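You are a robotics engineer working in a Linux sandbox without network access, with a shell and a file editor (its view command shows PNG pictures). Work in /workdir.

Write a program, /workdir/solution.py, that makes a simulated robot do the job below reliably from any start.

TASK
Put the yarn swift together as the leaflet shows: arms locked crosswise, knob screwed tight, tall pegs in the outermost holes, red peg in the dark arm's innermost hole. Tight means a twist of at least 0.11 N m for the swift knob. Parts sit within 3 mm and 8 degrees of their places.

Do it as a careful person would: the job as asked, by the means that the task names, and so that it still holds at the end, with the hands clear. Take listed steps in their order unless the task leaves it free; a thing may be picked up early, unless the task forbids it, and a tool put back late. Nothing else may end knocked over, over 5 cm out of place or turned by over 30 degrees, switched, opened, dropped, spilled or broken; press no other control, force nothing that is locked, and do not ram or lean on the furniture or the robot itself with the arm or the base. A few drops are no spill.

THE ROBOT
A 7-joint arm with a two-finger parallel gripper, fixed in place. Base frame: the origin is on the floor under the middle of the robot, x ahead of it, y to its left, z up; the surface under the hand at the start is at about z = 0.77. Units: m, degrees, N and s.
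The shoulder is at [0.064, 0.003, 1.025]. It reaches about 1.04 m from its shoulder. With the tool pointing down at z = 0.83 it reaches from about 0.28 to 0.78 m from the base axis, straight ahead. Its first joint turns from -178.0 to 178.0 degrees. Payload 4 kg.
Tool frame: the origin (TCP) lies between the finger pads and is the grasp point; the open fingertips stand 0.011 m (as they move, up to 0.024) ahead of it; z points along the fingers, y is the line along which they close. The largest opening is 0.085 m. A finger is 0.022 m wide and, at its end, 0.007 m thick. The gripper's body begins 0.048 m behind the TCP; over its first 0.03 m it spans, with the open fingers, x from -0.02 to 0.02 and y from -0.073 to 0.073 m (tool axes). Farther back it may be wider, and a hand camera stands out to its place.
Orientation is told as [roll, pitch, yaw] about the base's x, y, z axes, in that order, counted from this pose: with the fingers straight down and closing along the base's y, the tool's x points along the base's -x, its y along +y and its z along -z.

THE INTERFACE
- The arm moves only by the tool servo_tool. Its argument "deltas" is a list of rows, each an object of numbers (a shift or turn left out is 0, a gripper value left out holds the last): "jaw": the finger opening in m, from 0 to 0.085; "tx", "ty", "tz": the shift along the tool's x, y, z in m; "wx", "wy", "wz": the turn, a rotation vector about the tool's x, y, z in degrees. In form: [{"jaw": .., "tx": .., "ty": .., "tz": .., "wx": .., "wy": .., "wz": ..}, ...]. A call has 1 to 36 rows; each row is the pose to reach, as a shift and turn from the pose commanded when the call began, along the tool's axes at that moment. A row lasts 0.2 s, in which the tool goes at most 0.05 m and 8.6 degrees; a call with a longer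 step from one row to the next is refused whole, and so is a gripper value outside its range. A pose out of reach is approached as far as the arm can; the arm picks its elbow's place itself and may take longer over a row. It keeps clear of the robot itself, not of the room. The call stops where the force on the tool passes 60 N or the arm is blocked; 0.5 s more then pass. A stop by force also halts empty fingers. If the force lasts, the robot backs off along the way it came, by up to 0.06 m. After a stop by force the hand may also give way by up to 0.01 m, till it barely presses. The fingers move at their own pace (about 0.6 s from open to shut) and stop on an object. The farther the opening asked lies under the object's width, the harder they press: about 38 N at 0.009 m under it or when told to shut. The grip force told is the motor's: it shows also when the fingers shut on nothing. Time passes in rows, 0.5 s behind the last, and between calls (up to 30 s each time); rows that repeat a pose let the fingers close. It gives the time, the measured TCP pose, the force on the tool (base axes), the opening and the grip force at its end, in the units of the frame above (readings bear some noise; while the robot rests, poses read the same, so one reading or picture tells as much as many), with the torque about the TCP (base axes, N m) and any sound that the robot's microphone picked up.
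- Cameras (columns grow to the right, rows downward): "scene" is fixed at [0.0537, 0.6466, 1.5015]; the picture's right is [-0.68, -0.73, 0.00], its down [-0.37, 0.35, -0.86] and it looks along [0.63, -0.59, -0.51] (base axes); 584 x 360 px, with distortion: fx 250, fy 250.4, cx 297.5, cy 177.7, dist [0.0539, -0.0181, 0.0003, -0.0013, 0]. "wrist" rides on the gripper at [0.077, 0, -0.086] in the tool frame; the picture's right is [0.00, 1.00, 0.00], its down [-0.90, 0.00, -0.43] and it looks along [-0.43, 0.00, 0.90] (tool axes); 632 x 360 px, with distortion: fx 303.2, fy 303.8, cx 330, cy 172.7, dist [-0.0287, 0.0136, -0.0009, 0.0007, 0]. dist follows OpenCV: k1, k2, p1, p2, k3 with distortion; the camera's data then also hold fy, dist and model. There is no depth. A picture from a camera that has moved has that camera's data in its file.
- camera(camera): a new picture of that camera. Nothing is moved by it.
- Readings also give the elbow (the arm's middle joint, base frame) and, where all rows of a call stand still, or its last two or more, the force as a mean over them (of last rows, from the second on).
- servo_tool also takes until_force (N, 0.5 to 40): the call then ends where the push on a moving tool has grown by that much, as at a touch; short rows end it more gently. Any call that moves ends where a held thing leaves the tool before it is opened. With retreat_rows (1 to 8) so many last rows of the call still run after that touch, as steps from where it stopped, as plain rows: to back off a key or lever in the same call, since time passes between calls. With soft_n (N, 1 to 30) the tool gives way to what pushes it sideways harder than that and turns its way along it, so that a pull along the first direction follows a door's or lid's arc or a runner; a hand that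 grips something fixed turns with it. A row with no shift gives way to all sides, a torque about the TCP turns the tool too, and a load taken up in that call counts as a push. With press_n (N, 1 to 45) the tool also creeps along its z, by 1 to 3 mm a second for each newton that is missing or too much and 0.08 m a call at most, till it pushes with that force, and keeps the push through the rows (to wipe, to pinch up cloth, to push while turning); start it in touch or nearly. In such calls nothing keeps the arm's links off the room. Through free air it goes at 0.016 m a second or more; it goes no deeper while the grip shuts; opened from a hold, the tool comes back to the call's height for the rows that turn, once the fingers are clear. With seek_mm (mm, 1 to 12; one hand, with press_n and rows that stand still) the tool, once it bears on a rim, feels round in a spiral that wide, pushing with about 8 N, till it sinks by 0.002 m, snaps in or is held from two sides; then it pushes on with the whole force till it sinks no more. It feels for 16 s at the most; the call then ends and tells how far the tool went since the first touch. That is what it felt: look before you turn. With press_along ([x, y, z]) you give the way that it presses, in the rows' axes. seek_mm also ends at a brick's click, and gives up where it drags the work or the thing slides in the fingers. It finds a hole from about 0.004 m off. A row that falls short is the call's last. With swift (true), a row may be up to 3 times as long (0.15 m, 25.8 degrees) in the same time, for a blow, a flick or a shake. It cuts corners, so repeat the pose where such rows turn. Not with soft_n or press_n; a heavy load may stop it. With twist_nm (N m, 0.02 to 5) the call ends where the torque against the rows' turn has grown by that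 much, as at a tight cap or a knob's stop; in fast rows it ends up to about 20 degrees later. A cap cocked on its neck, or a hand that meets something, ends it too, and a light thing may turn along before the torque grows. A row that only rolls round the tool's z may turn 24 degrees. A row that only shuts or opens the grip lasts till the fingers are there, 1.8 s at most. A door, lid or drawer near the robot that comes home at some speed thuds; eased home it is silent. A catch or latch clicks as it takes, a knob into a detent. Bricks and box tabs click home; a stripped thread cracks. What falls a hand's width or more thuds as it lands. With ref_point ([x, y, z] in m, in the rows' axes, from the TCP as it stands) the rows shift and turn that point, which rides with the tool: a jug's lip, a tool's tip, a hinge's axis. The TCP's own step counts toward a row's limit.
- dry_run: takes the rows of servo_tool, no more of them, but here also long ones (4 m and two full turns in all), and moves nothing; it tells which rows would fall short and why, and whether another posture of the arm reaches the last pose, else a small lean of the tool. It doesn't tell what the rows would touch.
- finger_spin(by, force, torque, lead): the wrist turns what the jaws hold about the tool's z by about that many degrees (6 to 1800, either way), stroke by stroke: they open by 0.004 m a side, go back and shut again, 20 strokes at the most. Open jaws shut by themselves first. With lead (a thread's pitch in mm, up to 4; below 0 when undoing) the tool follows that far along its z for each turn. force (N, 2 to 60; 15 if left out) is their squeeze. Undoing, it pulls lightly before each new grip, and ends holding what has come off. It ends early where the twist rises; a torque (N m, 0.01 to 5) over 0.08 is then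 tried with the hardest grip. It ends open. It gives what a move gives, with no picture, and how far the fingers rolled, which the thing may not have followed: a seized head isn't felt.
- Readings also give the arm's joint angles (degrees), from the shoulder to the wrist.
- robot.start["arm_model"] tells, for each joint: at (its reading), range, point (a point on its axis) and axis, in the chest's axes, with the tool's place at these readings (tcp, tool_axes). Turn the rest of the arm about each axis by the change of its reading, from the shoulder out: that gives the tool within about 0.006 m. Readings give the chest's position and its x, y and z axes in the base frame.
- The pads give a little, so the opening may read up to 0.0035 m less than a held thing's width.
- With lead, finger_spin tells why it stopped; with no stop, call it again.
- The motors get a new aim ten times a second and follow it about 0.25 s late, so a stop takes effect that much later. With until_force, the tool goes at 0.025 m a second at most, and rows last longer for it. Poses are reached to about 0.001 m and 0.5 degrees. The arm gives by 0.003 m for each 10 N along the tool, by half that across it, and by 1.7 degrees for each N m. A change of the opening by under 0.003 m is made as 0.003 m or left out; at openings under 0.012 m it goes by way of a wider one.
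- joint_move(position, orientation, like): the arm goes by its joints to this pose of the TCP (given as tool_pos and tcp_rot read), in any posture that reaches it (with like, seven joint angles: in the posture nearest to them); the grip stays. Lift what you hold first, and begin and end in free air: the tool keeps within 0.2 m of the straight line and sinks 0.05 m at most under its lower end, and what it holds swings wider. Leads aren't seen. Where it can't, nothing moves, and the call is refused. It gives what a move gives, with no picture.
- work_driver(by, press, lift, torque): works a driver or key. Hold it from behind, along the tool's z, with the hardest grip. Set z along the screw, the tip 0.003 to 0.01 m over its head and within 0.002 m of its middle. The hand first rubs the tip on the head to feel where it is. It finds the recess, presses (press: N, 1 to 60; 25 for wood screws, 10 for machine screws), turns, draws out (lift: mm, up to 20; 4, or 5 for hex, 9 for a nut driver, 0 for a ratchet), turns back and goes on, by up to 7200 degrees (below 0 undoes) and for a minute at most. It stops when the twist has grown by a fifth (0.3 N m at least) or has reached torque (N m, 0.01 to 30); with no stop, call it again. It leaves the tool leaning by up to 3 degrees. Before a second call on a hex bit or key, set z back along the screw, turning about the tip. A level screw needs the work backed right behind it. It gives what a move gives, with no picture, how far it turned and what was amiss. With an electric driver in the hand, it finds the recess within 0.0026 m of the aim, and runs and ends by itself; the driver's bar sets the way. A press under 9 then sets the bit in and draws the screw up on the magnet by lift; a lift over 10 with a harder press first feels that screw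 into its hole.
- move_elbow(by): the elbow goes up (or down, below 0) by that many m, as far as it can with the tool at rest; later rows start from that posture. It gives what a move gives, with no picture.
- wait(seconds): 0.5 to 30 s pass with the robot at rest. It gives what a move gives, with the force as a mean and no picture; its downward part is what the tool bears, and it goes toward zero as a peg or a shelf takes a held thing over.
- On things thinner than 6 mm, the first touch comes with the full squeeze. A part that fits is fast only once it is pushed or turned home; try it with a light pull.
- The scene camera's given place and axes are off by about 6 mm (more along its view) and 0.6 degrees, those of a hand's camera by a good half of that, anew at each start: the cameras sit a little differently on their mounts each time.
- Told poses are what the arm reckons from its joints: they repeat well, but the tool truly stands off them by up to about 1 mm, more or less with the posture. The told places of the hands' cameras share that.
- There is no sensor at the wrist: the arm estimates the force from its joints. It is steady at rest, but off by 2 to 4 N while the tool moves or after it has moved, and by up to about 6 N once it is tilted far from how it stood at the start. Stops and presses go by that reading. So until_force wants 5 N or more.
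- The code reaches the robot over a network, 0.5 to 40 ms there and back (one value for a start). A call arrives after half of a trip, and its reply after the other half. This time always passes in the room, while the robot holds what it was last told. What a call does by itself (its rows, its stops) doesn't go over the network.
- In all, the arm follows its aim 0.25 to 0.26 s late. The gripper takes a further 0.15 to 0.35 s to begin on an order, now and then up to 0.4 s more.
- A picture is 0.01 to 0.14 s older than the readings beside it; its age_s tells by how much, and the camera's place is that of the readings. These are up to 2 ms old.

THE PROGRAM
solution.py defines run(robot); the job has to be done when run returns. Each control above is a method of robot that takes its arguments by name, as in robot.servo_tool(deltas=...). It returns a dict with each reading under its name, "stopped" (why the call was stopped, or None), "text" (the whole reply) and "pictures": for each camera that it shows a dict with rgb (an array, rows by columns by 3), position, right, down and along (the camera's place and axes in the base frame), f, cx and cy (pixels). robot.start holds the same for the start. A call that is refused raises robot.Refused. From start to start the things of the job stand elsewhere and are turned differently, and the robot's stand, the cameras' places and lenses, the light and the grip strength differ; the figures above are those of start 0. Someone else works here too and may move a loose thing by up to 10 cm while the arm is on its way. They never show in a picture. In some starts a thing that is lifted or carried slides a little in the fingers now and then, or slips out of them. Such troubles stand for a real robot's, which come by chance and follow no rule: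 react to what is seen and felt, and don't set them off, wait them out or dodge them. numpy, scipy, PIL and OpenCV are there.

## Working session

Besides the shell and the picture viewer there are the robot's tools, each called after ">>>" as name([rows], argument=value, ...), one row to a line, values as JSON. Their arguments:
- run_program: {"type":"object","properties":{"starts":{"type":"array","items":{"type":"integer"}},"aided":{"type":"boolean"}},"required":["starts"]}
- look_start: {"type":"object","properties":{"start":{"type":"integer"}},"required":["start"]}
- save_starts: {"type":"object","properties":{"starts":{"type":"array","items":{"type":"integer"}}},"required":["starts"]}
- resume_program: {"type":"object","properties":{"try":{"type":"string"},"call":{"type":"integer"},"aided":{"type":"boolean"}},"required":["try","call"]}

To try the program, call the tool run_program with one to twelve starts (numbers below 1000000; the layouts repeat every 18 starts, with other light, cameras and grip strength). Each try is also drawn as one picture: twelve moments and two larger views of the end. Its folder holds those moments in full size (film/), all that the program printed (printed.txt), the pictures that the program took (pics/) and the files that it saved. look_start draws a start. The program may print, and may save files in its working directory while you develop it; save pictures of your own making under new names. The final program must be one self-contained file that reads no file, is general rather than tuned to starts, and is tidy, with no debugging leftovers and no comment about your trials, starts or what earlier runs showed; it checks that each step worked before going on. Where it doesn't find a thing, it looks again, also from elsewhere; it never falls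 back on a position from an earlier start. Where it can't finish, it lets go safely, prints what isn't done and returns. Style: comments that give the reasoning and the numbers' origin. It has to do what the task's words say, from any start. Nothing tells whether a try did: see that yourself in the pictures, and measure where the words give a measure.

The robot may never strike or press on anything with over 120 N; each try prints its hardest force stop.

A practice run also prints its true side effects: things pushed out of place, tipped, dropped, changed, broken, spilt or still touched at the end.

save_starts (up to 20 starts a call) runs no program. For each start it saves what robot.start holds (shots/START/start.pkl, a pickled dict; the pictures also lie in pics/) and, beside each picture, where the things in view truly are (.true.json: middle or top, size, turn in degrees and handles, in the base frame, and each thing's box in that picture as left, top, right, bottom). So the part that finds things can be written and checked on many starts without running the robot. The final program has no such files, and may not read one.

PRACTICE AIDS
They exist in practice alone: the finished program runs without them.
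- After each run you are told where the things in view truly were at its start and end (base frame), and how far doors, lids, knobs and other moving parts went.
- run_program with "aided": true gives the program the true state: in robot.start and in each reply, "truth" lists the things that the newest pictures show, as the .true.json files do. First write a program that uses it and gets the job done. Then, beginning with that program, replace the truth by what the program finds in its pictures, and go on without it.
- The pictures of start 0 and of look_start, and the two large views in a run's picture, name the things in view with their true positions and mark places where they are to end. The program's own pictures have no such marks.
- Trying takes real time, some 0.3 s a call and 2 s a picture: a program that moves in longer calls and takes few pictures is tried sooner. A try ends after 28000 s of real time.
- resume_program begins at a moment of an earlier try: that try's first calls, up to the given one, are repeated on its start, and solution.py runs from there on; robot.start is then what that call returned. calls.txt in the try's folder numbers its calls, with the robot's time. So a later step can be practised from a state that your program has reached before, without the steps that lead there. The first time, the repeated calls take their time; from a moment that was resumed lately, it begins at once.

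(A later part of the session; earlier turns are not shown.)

View /workdir/dev/v.png

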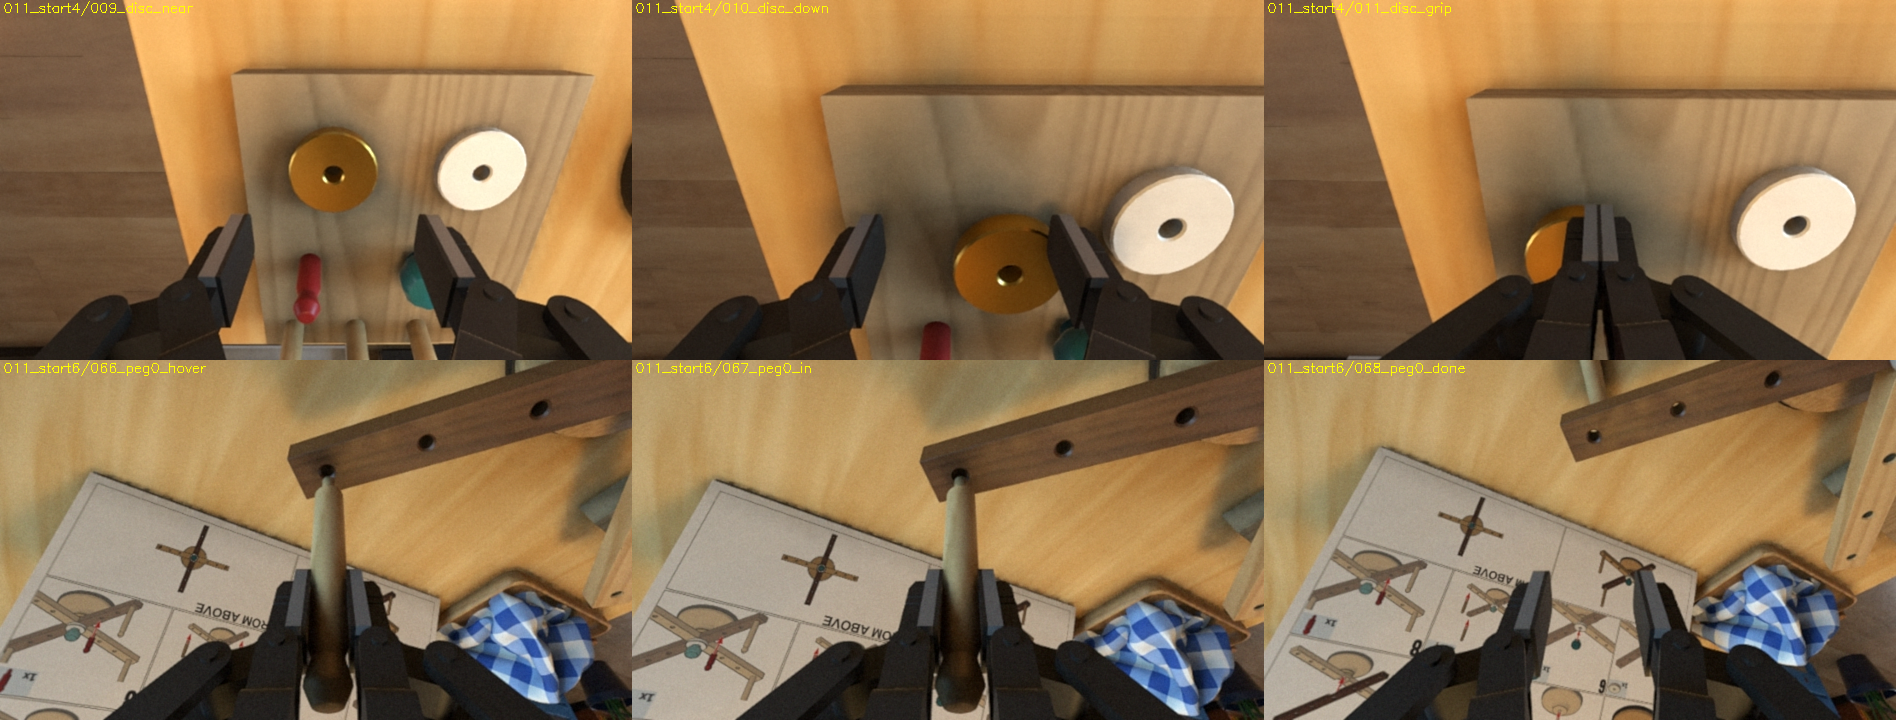

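```bash
cd /workdir; ls; ls dev runs; cat dev/collect.py
```

```text
dev
pics
runs
shots
solution.py
start0
dev:
base.py
cal0.npy
cal1.npy
collect.py
ls.py
m_scene0.png
m_scene1.png
m_wrist0.png
m_wrist1.png
mont.py
show.py
t1.py
t2.py
t3.py
v.png
v2.png
vis0.py

runs:
002_start1
003_start0
004_start0
005_start0
006_start0
007_start0
008_start0
009_start0
010_start1
010_start2
010_start3
011_start0
011_start1
011_start4
011_start5
011_start6
011_start7
011_start8
011_start9
import numpy as np, cv2, pickle
from scipy.spatial.transform import Rotation as Rot
_log=open('log.txt','w')
_p=print
def print(*a):
    _p(*a,file=_log,flush=True)
    if str(a[0]) in ('MOVED','DROP','LOST','SOUND'): _p(' '.join(map(str,a))[:200])
R0=np.diag([-1.,1.,-1.])
def ori(r,p,y): return Rot.from_euler('xyz',[r,p,y],degrees=True).as_matrix()@R0
def unit(a): return np.array([np.cos(np.radians(a)),np.sin(np.radians(a))])
def wrap(a,m=360): return (a+m/2)%m-m/2
class Hand:
    def __init__(s,robot):
        s.robot=robot; s.take(robot.start); s.sync(); s.n=0; s.yaw=0; s.pitch=0; s.T={}
    def take(s,r):
        s.r=r; s.mp=np.array(r['tool_pos'],float); s.mR=ori(*r['tcp_rot']); return r
    def sync(s): s.p=s.mp.copy(); s.R=s.mR.copy()
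    def go(s,p=None,yaw=None,pitch=None,jaw=None,step=0.035,turn=7.5,hold=1,free=True,**kw):
        p=s.p if p is None else np.array(p,float); yaw=s.yaw if yaw is None else yaw; pitch=s.pitch if pitch is None else pitch
        a=np.r_[s.p,s.yaw,s.pitch]; b=np.r_[p,yaw,pitch]
        n=max(1,int(np.ceil(max(np.linalg.norm(p-s.p)/step,np.linalg.norm((b-a)[3:])/turn))))
        way=[a+(b-a)*i/n for i in range(1,n+1)]+[b]*hold
        for k in range(0,len(way),20):
            rows=[]
            for q in way[k:k+20]:
                R=ori(0,q[4],q[3]); row=dict(zip(('tx','ty','tz','wx','wy','wz'),map(float,np.r_[s.R.T@(q[:3]-s.p),Rot.from_matrix(s.R.T@R).as_rotvec(degrees=True)])))
                if jaw is not None: row['jaw']=jaw
                rows.append(row)
            r=s.take(s.robot.servo_tool(deltas=rows,**kw))
            s.p,s.R,s.yaw,s.pitch=q[:3].copy(),R,q[3],q[4]
            if r['stopped'] or 'out of reach' in r['text']:
                s.say('STOP'); s.sync(); s.yaw+=wrap(r['tcp_rot'][2]-s.yaw); s.pitch=r['tcp_rot'][1]; return r
            if 'sound' in r['text'] or 'heard' in r['text']: s.say('SOUND')
            if free:
                s.p+=0.35*(s.mp-s.p); s.R=s.R@Rot.from_rotvec(0.25*Rot.from_matrix(s.R.T@s.mR).as_rotvec()).as_matrix()
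        return r
    def say(s,tag):
        r=s.r; std=('time','tool_pos','tcp_rot','force','moment','gripper_w','grip_force','joint','elbow','chest','truth','mean f','stopped')
        print(tag,r['time'],r['tool_pos'],np.round((s.mp-s.p)*1000,1),r['tcp_rot'],'F',r['force'],r['gripper_width'],r['grip_force'],r['stopped'],[l for l in r['text'].split('\n') if not l.startswith(std)])
    def pic(s,name,cam='wrist'):
        r=s.robot.camera(camera=cam)
        pickle.dump({**s.r,**r},open(f'{s.n:03d}_{name}.pkl','wb')); s.n+=1
        tr=r['truth']; tr=tr['things'] if isinstance(tr,dict) else tr
        s.seen=[t for t in tr if 'size' in t]
        for t in s.seen:
            o=s.T.get(t['name'])
            if o and 'tall' not in t['name'] and t['name']!=s.cur and (np.linalg.norm(np.subtract(o['centre'],t['centre']))>0.0025): print('MOVED',name,r.get('time',s.r['time']),t['name'],o['centre'],o['yaw'],t['centre'],t['yaw'],t['tilt'])
            s.T[t['name']]=t
    def near(s,name,p):
        c=[t for t in s.seen if t['name']==name]
        return min(c,key=lambda t:np.linalg.norm(np.subtract(t['centre'][:len(p)],p))) if c else None
    def inhand(s,name,tag):
        s.pic(tag); t=s.near(name,s.mp)
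        if t is None: print('  HAND',tag,'not seen',s.r['gripper_width']); return None
        print('  HAND',tag,s.r['time'],np.round(s.mR.T@(t['centre']-s.mp)*1000,1),'tilt',t['tilt'],'yaw',round(wrap(t['yaw']-s.yaw)),'w',s.r['gripper_width'],s.r['grip_force']); return t
def run(robot):
    h=Hand(robot); h.cur=None
    h.go([0.45,np.clip(h.p[1],-0.15,0.15),1.12])
    h.take(robot.joint_move(position=[0.45,0,1.12],orientation=[0,0,180],like=[0,15,0,85,0,80,0])); h.sync(); h.yaw=180; h.pitch=0
    def survey(tag):
        allp=[]
        for k,(x,y) in enumerate(((0.55,-0.3),(0.57,0.0),(0.52,0.32))):
            h.go([x,y,1.12],180,22,jaw=0.085); h.pic(f'{tag}{k}')
    survey('survey')
    print({k:(v['centre'],v['yaw']) for k,v in h.T.items() if any(w in k for w in('leaflet','foot','peg board'))})
    C=lambda n: np.array(h.T[n]['centre'][:2])
    def foot(): return C('swift foot')+[0.0005,0.0]
    F=foot()
    h.go([*F,1.0],180,0); h.pic('cal0')
    for k,(z,y,p) in enumerate(((0.92,180,0),(0.92,70,0),(0.92,290,0),(0.93,180,18))):
        h.go([*F,z],y,p); h.pic(f'cal{k+1}')
    def elbow():
        if abs(h.r['joint angles'][2])>25: h.take(robot.move_elbow(by=0.3)); h.sync(); print('elbow',h.r['joint angles'])
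    def pick(name,tag,c,z,yaw,pitch,op,off=0.0,zs=0.99):
        h.cur=None
        h.go([*h.p[:2],max(h.p[2],zs)]); elbow()
        for k in range(3):
            y=yaw(h.T[name]) if callable(yaw) else yaw
            g=c+off*unit(y); h.go([*g,max(h.p[2]-0.0,z+0.06) if off==0 else 0.9],y,pitch,jaw=op); h.pic(tag+'_look')
            h.go([*g,z+0.06]); h.pic(tag+'_near'); t=h.near(name,c)
            if t is None: print('LOST',tag); return False
            d=np.linalg.norm(t['centre'][:2]-c); c=np.array(t['centre'][:2])
            if d<0.004: break
            print('re-aim',tag,d,t); h.go([*h.p[:2],zs])
        h.cur=name
        g=c+off*unit(y)+[0.0005,0]; h.go([*g,z+t['foot_top_z'][0]-base[name]],step=0.02,until_force=10); h.inhand(name,tag+'_down')
        h.go(jaw=0.0,hold=3,free=False); h.inhand(name,tag+'_grip')
        h.go(h.p+[0,0,0.035],step=0.015); h.inhand(name,tag+'_lift')
        return h.r['gripper_width']>0.01
    base={'brass bearing disc':0.796,'white collar':0.796,'swift knob':0.796,'light swift arm':0.79,'dark swift arm':0.79,'tall swift peg':0.779,'short red peg':0.779}
    def put(name,tag,goal,z0,z1,op,half):
        t=h.inhand(name,tag+'_over')
        if t is None or h.r['gripper_width']<0.01: return False
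        d=h.mp-t['centre']; h.go(np.r_[goal(),z0+half]+d+[-0.0005,0,0],step=0.02); t=h.inhand(name,tag+'_hover')
        if t is None or h.r['gripper_width']<0.01: return False
        d=h.mp-t['centre']; h.go(np.r_[goal(),z0+half]+d+[-0.0005,0,0]); h.go(np.r_[goal(),z1+half]+d+[-0.0005,0,0],step=0.004,until_force=7,free=False); h.say(tag+' put'); h.inhand(name,tag+'_in')
        if op: h.go(jaw=op,hold=3,free=False); h.go(h.p+[0,0,0.06],step=0.02); h.pic(tag+'_done'); print(tag,'ends',h.near(name,h.mp))
        return True
    def lost(tag):
        print('DROP',tag); h.cur=None; h.pic('drop'); h.go([*h.p[:2],1.05],jaw=0.085); h.pic('drop'); h.pic('drop','scene'); survey('lost')
        print([ (t['name'],t['centre'],t['yaw'],t['tilt']) for t in h.T.values()])
    def ring(name,tag,z,half,yaw):
        if not pick(name,tag,C(name),0.8195,yaw,0,0.068): return False
        h.go([*h.p[:2],0.95]); h.go([*foot(),0.95],180)
        return put(name,tag,foot,0.879,z-0.001,0.068,half)
    if not ring('brass bearing disc','disc',0.82,0.006,180): return lost('disc')
    # cross bearing: the board's things sit between two arms
    B=h.T['peg board']; bc=np.array(B['centre'][:2]); e=unit(B['yaw']); n=unit(B['yaw']+90)
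    pegs=[bc+e*a-0.088*n for a in (0.075,0.025,-0.025,-0.075)]
    things=pegs+[C('white collar'),C('swift knob')]
    def clear(psi):
        m=1
        for k in range(4):
            u=unit(psi+90*k)
            for q in things:
                d=q-foot(); m=min(m,np.linalg.norm(d-u*np.clip(d@u,0,0.23)))
        return min(m,0.09)-abs(psi-45)*0.0005
    psi=max(range(25,66),key=clear); print('psi',psi,clear(psi))
    for name,tag,a in (('light swift arm','light',psi),('dark swift arm','dark',psi-90)):
        pit=0 if np.linalg.norm(C(name)-[0.06,0])<0.70 else 12
        if not pick(name,tag,C(name),0.812,lambda t:180+wrap(t['yaw'],180),pit,0.048,off=0.04,zs=0.93): return lost(tag)
        h.go([*h.p[:2],0.88]); h.go([foot()[0]-0.06,h.p[1]*0.9,0.93]); h.inhand(name,tag+'_way'); h.go([*(foot()-0.04*unit(a)),0.94],180+a)
        if not put(name,tag,foot,0.879,0.831,0.048,0.009): return lost(tag)
        h.go([*foot(),0.97],180,0); h.pic(tag+'_check')
    if not ring('white collar','collar',0.85,0.005,180+psi-90): return lost('collar')
    if not pick('swift knob','knob',C('swift knob'),0.826,180+wrap(h.T['swift knob']['yaw']+22.5,45),0,0.052): return lost('knob')
    h.go([*h.p[:2],0.95]); h.go([*foot(),0.95],180)
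    if not put('swift knob','knob',foot,0.879,0.865,None,0.0155): return lost('knob')
    for k in range(4):
        r=h.take(robot.finger_spin(by=1200,force=15,torque=0.2,lead=1.25)); h.sync(); h.yaw=180+wrap(r['tcp_rot'][2]-180); h.say('spin'); h.inhand('swift knob','spin')
        if r['stopped']: break
    h.go(h.p+[0,0,0.08]); h.go([*foot(),1.05],180,10); h.pic('cross')
    psi=wrap(h.T['light swift arm']['yaw'],180)
    jobs=[('tall swift peg',f'peg{k}',pegs[k],0.875,a,0.21,0.0625) for k,a in enumerate((psi-90,psi+180,psi,psi+90))]
    jobs.append(('short red peg','red',C('short red peg'),0.835,psi+90,0.09,0.0325))
    for name,tag,c,z,a,rad,half in jobs:
        if not pick(name,tag,c,z,B['yaw']+180,-18 if half>0.05 else 0,0.036,zs=1.0): return lost(tag)
        h.go([*h.p[:2],1.0 if half<0.05 else 1.0])
        goal=lambda: foot()+rad*unit(a+wrap(h.T['light swift arm']['yaw']-psi,180))
        g=goal(); az=np.degrees(np.arctan2(g[1],g[0]-0.06)); far=np.linalg.norm(g-[0.06,0])>0.5
        h.go([*g,1.0 if half<0.05 else 0.985],az+35 if far and half>0.05 else 180)
        if not put(name,tag,goal,0.856,0.8325,0.036,half): return lost(tag)
    h.go([*h.p[:2],1.05]); h.go([*foot(),1.12],180,15); h.pic('end')
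```

```bash
cd /workdir; cat dev/vis0.py; cat dev/show.py; cat dev/t2.py; ls runs/011_start0 | head -150
```

```text
import numpy as np, cv2, pickle
from scipy.spatial.transform import Rotation as Rot
from scipy.optimize import least_squares
from scipy.ndimage import map_coordinates
R0=np.diag([-1.,1.,-1.])
def ori(r,p,y): return Rot.from_euler('xyz',[r,p,y],degrees=True).as_matrix()@R0
class View:
    def __init__(s,r,cam='wrist'):
        p=r['pictures'][cam]; s.r=r; s.rgb=p['rgb']
        s.img=cv2.GaussianBlur(s.rgb.astype(np.float32),(0,0),0.7)
        s.C0=np.array(p['position']); A=np.array([p['right'],p['down'],p['along']]).T
        u,_,v=np.linalg.svd(A); s.A0=u@v
        s.K=(p['f'],p['fy'],p['cx'],p['cy']); s.d=p['dist']; s.set(np.zeros(6))
    def set(s,c):
        s.C=s.C0+s.A0@c[:3]; s.A=s.A0@Rot.from_rotvec(c[3:6]).as_matrix()
    def proj(s,P):
        q=(np.asarray(P)-s.C)@s.A; x=q[...,0]/q[...,2]; y=q[...,1]/q[...,2]
        k1,k2,p1,p2,k3=s.d; r2=x*x+y*y; g=1+r2*(k1+r2*(k2+r2*k3))
        return np.stack([s.K[0]*(x*g+2*p1*x*y+p2*(r2+2*x*x))+s.K[2], s.K[1]*(y*g+p1*(r2+2*y*y)+2*p2*x*y)+s.K[3]],-1)
    def ray(s,uv):
        K=np.array([[s.K[0],0,s.K[2]],[0,s.K[1],s.K[3]],[0,0,1]])
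        q=cv2.undistortPoints(np.array(uv,float).reshape(-1,1,2),K,np.array(s.d,float)).reshape(-1,2)
        return np.c_[q,np.ones(len(q))]@s.A.T
    def onz(s,uv,z):
        d=s.ray(uv); return s.C+d*((z-s.C[2])/d[:,2])[:,None]
    def plane(s,o,ex,ey,w,h,res):
        a,b=np.meshgrid(np.arange(-w/2,w/2,res),np.arange(-h/2,h/2,res))
        uv=s.proj(np.array(o)+a[...,None]*np.array(ex)+b[...,None]*np.array(ey)).astype(np.float32)
        return cv2.remap(s.rgb,uv[...,0],uv[...,1],cv2.INTER_CUBIC)
    def edges(s,P,T,R):
        uv=s.proj(P); t=s.proj(P+1e-4*T)-uv; t/=np.linalg.norm(t,axis=1)[:,None]+1e-12
        n=np.c_[t[:,1],-t[:,0]]; o=np.arange(-R-1,R+1.01,0.5)
        prof=0
        for k in (-1,0,1):
            q=(uv[:,None]+n[:,None]*o[None,:,None]+k*t[:,None]).astype(np.float32)
            prof=prof+np.stack([map_coordinates(s.img[...,c],[q[...,1],q[...,0]],order=1,mode='nearest') for c in range(3)],-1)/3
        g=np.linalg.norm(prof[:,2:]-prof[:,:-2],axis=2); o=o[1:-1]
        i=1+np.argmax((g*np.exp(-0.5*(o/R)**2))[:,1:-1],1); j=np.arange(len(i))
        a,b,c=g[j,i-1],g[j,i],g[j,i+1]; ok=(b>=a)&(b>=c)&(b>3)
        off=o[i]+0.5*np.clip(0.5*(a-c)/np.minimum(a-2*b+c,-1e-6),-1,1)
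        H,W=s.rgb.shape[:2]; ok&=(uv[:,0]>3)&(uv[:,0]<W-4)&(uv[:,1]>3)&(uv[:,1]<H-4)
        return uv+n*off[:,None],n,ok*np.minimum(b/15,1)
def L(f): return View(pickle.load(open(f,'rb')))
def circle(c,r,n=60):
    a=np.arange(n)*2*np.pi/n
    return np.array(c)+r*np.c_[np.cos(a),np.sin(a),0*a], np.c_[-np.sin(a),np.cos(a),0*a]
def draw(v,P,sc=3,im=None,col=(0,255,0)):
    if im is None: im=cv2.resize(v.rgb[:,:,::-1],None,fx=sc,fy=sc,interpolation=cv2.INTER_CUBIC)
    for u in v.proj(P):
        x,y=np.round((u+0.5)*sc-0.5).astype(int)
        if 0<=x<im.shape[1] and 0<=y<im.shape[0]: im[y:y+2,x:x+2]=col
    return im
import sys,pickle,cv2,numpy as np
def load(f):
    if f.endswith('pkl'):
        return list(pickle.load(open(f,'rb'))['pictures'].values())[0]['rgb'][:,:,::-1].copy()
    return cv2.imread(f)
import argparse
a=argparse.ArgumentParser(); a.add_argument('files',nargs='+'); a.add_argument('-o',default='dev/v.png'); a.add_argument('-s',type=float,default=1); a.add_argument('-c',type=int,default=2); a.add_argument('-r',action='store_true'); a.add_argument('-g',type=float,default=1); a.add_argument('--crop',type=int,nargs=4)
a=a.parse_args()
ims=[]
for f in a.files:
    im=load(f)
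    if a.crop: x0,y0,x1,y1=a.crop; im=im[y0:y1,x0:x1]
    if a.r: im=im[::-1,::-1].copy()
    im=cv2.resize(im,None,fx=a.s,fy=a.s,interpolation=cv2.INTER_CUBIC)
    im=np.clip(im*a.g,0,255).astype(np.uint8)
    cv2.putText(im,'/'.join(f.split('/')[-3:]).replace('runs/','').replace('pics/','')[:-4],(3,12),0,0.45,(0,255,255),1)
    ims.append(im)
H=max(i.shape[0] for i in ims);W=max(i.shape[1] for i in ims)
ims=[np.pad(i,((0,H-i.shape[0]),(0,W-i.shape[1]),(0,0))) for i in ims]
while len(ims)%a.c: ims.append(np.zeros_like(ims[0]))
cv2.imwrite(a.o,np.vstack([np.hstack(ims[i:i+a.c]) for i in range(0,len(ims),a.c)]))
from vis0 import *
cal=np.load('cal0.npy')
def grid(im,o,w,h,res,step=0.005,lab=0.01):
    # o: coords of centre (a,b); b grows upward
    im=np.ascontiguousarray(im[:,:,::-1])
    for k in np.arange(np.ceil((o[0]-w/2)/step),(o[0]+w/2)/step):
        x=int(round((k*step-o[0]+w/2)/res)); big=abs(k*step/lab-round(k*step/lab))<1e-6
        cv2.line(im,(x,0),(x,10 if big else 5),(0,255,0),1)
        if big: cv2.putText(im,f'{k*step*1000:.0f}',(x-8,22),0,0.35,(0,255,0),1)
    for k in np.arange(np.ceil((o[1]-h/2)/step),(o[1]+h/2)/step):
        y=int(round((-k*step+o[1]+h/2)/res)); big=abs(k*step/lab-round(k*step/lab))<1e-6
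        cv2.line(im,(0,y),(10 if big else 5,y),(0,255,0),1)
        if big: cv2.putText(im,f'{k*step*1000:.0f}',(12,y+4),0,0.35,(0,255,0),1)
        for kk in np.arange(np.ceil((o[0]-w/2)/step),(o[0]+w/2)/step):
            x=int(round((kk*step-o[0]+w/2)/res))
            if 0<=y<im.shape[0] and 0<=x<im.shape[1]: im[y,x]=(0,255,0)
    return im
def side(v,c,zc,w,h,res):
    d=np.r_[np.array(c)-v.C[:2],0]; d/=np.linalg.norm(d); ex=np.cross(d,[0,0,1])
    return grid(v.plane([c[0],c[1],zc],ex,[0,0,-1],w,h,res),(0,zc),w,h,res)
if __name__=='__main__':
    V=[L(f'../runs/005_start0/cal{k:02d}.pkl') for k in range(14)]+[L('../runs/005_start0/side0.pkl'),L('../runs/004_start0/foot2.pkl')]
    def model(x): return [circle([x[0],x[1],x[2]],x[3]),circle([x[0],x[1],x[4]],x[5],120)]
    for v in V: v.set(cal)
    x=np.r_[0.438,-0.022,0.815,0.028,0.778,0.0755]
    for R in (6,4,3,2,2,1.5):
        P,T=map(np.vstack,zip(*model(x))); obs=[v.edges(P,T,R) for v in V]
        def res(x):
            P,T=map(np.vstack,zip(*model(x)))
            return np.concatenate([((v.proj(P)-q)*n).sum(1)*w for v,(q,n,w) in zip(V,obs)])
        s=least_squares(res,x,loss='cauchy',f_scale=R/5,x_scale=1e-3); x=s.x
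        print(R,np.round(x,4))
    a=side(V[14],x[:2],0.825,0.17,0.12,0.0002)
    v=L('../runs/004_start0/board3.pkl'); v.set(cal)
    b=side(v,[0.3803,0.368],0.85,0.04,0.12,0.0002); c=side(v,[0.4455,0.408],0.85,0.04,0.12,0.0002); d=side(v,[0.4525,0.328],0.85,0.06,0.12,0.0002)
    cv2.imwrite('v.png',np.hstack([a,b,c,d]))
    ims=[]
    for n,y,z in (('arm3',-0.38,0.808),('arm6',-0.314,0.808),('arm5',-0.38,0.808)):
        v=L(f'../runs/004_start0/{n}.pkl'); v.set(cal); a=np.radians(-1.0)
        ims.append(grid(v.plane([0.672 if y<-0.35 else 0.674,y,z],[np.cos(a),np.sin(a),0],[np.sin(a),-np.cos(a),0],0.48,0.05,0.00025),(0,0),0.48,0.05,0.00025))
    cv2.imwrite('v2.png',np.vstack(ims))
000_survey0.pkl
001_survey1.pkl
002_survey2.pkl
003_cal0.pkl
004_cal1.pkl
005_cal2.pkl
006_cal3.pkl
007_cal4.pkl
008_disc_look.pkl
009_disc_near.pkl
010_disc_down.pkl
011_disc_grip.pkl
012_disc_lift.pkl
013_disc_over.pkl
014_disc_hover.pkl
015_disc_in.pkl
016_disc_done.pkl
017_light_look.pkl
018_light_near.pkl
019_light_down.pkl
020_light_grip.pkl
021_light_lift.pkl
022_light_way.pkl
023_light_over.pkl
024_light_hover.pkl
025_light_in.pkl
026_light_done.pkl
027_light_check.pkl
028_dark_look.pkl
029_dark_near.pkl
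030_dark_down.pkl
031_dark_grip.pkl
032_dark_lift.pkl
033_dark_way.pkl
034_dark_over.pkl
035_dark_hover.pkl
036_dark_in.pkl
037_dark_done.pkl
038_dark_check.pkl
039_collar_look.pkl
040_collar_near.pkl
041_collar_down.pkl
042_collar_grip.pkl
043_collar_lift.pkl
044_collar_over.pkl
045_collar_hover.pkl
046_collar_in.pkl
047_collar_done.pkl
048_knob_look.pkl
049_knob_near.pkl
050_knob_down.pkl
051_knob_grip.pkl
052_knob_lift.pkl
053_knob_over.pkl
054_knob_hover.pkl
055_knob_in.pkl
056_spin.pkl
057_spin.pkl
058_spin.pkl
059_cross.pkl
060_peg0_look.pkl
061_peg0_near.pkl
062_peg0_down.pkl
063_peg0_grip.pkl
064_peg0_lift.pkl
065_peg0_over.pkl
066_peg0_hover.pkl
067_peg0_in.pkl
068_peg0_done.pkl
069_peg1_look.pkl
070_peg1_near.pkl
071_peg1_down.pkl
072_peg1_grip.pkl
073_peg1_lift.pkl
074_peg1_over.pkl
075_peg1_hover.pkl
076_peg1_in.pkl
077_peg1_done.pkl
078_peg2_look.pkl
079_peg2_near.pkl
080_peg2_down.pkl
081_peg2_grip.pkl
082_peg2_lift.pkl
083_peg2_over.pkl
084_peg2_hover.pkl
085_peg2_in.pkl
086_peg2_done.pkl
087_peg3_look.pkl
088_peg3_near.pkl
089_peg3_down.pkl
090_peg3_grip.pkl
091_peg3_lift.pkl
092_peg3_over.pkl
093_peg3_hover.pkl
094_peg3_in.pkl
095_peg3_done.pkl
096_red_look.pkl
097_red_near.pkl
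098_red_down.pkl
099_red_grip.pkl
100_red_lift.pkl
101_red_over.pkl
102_red_hover.pkl
103_red_in.pkl
104_red_done.pkl
105_end.pkl
calls.txt
film
film.png
log.txt
pics
printed.txt
solution.py
```

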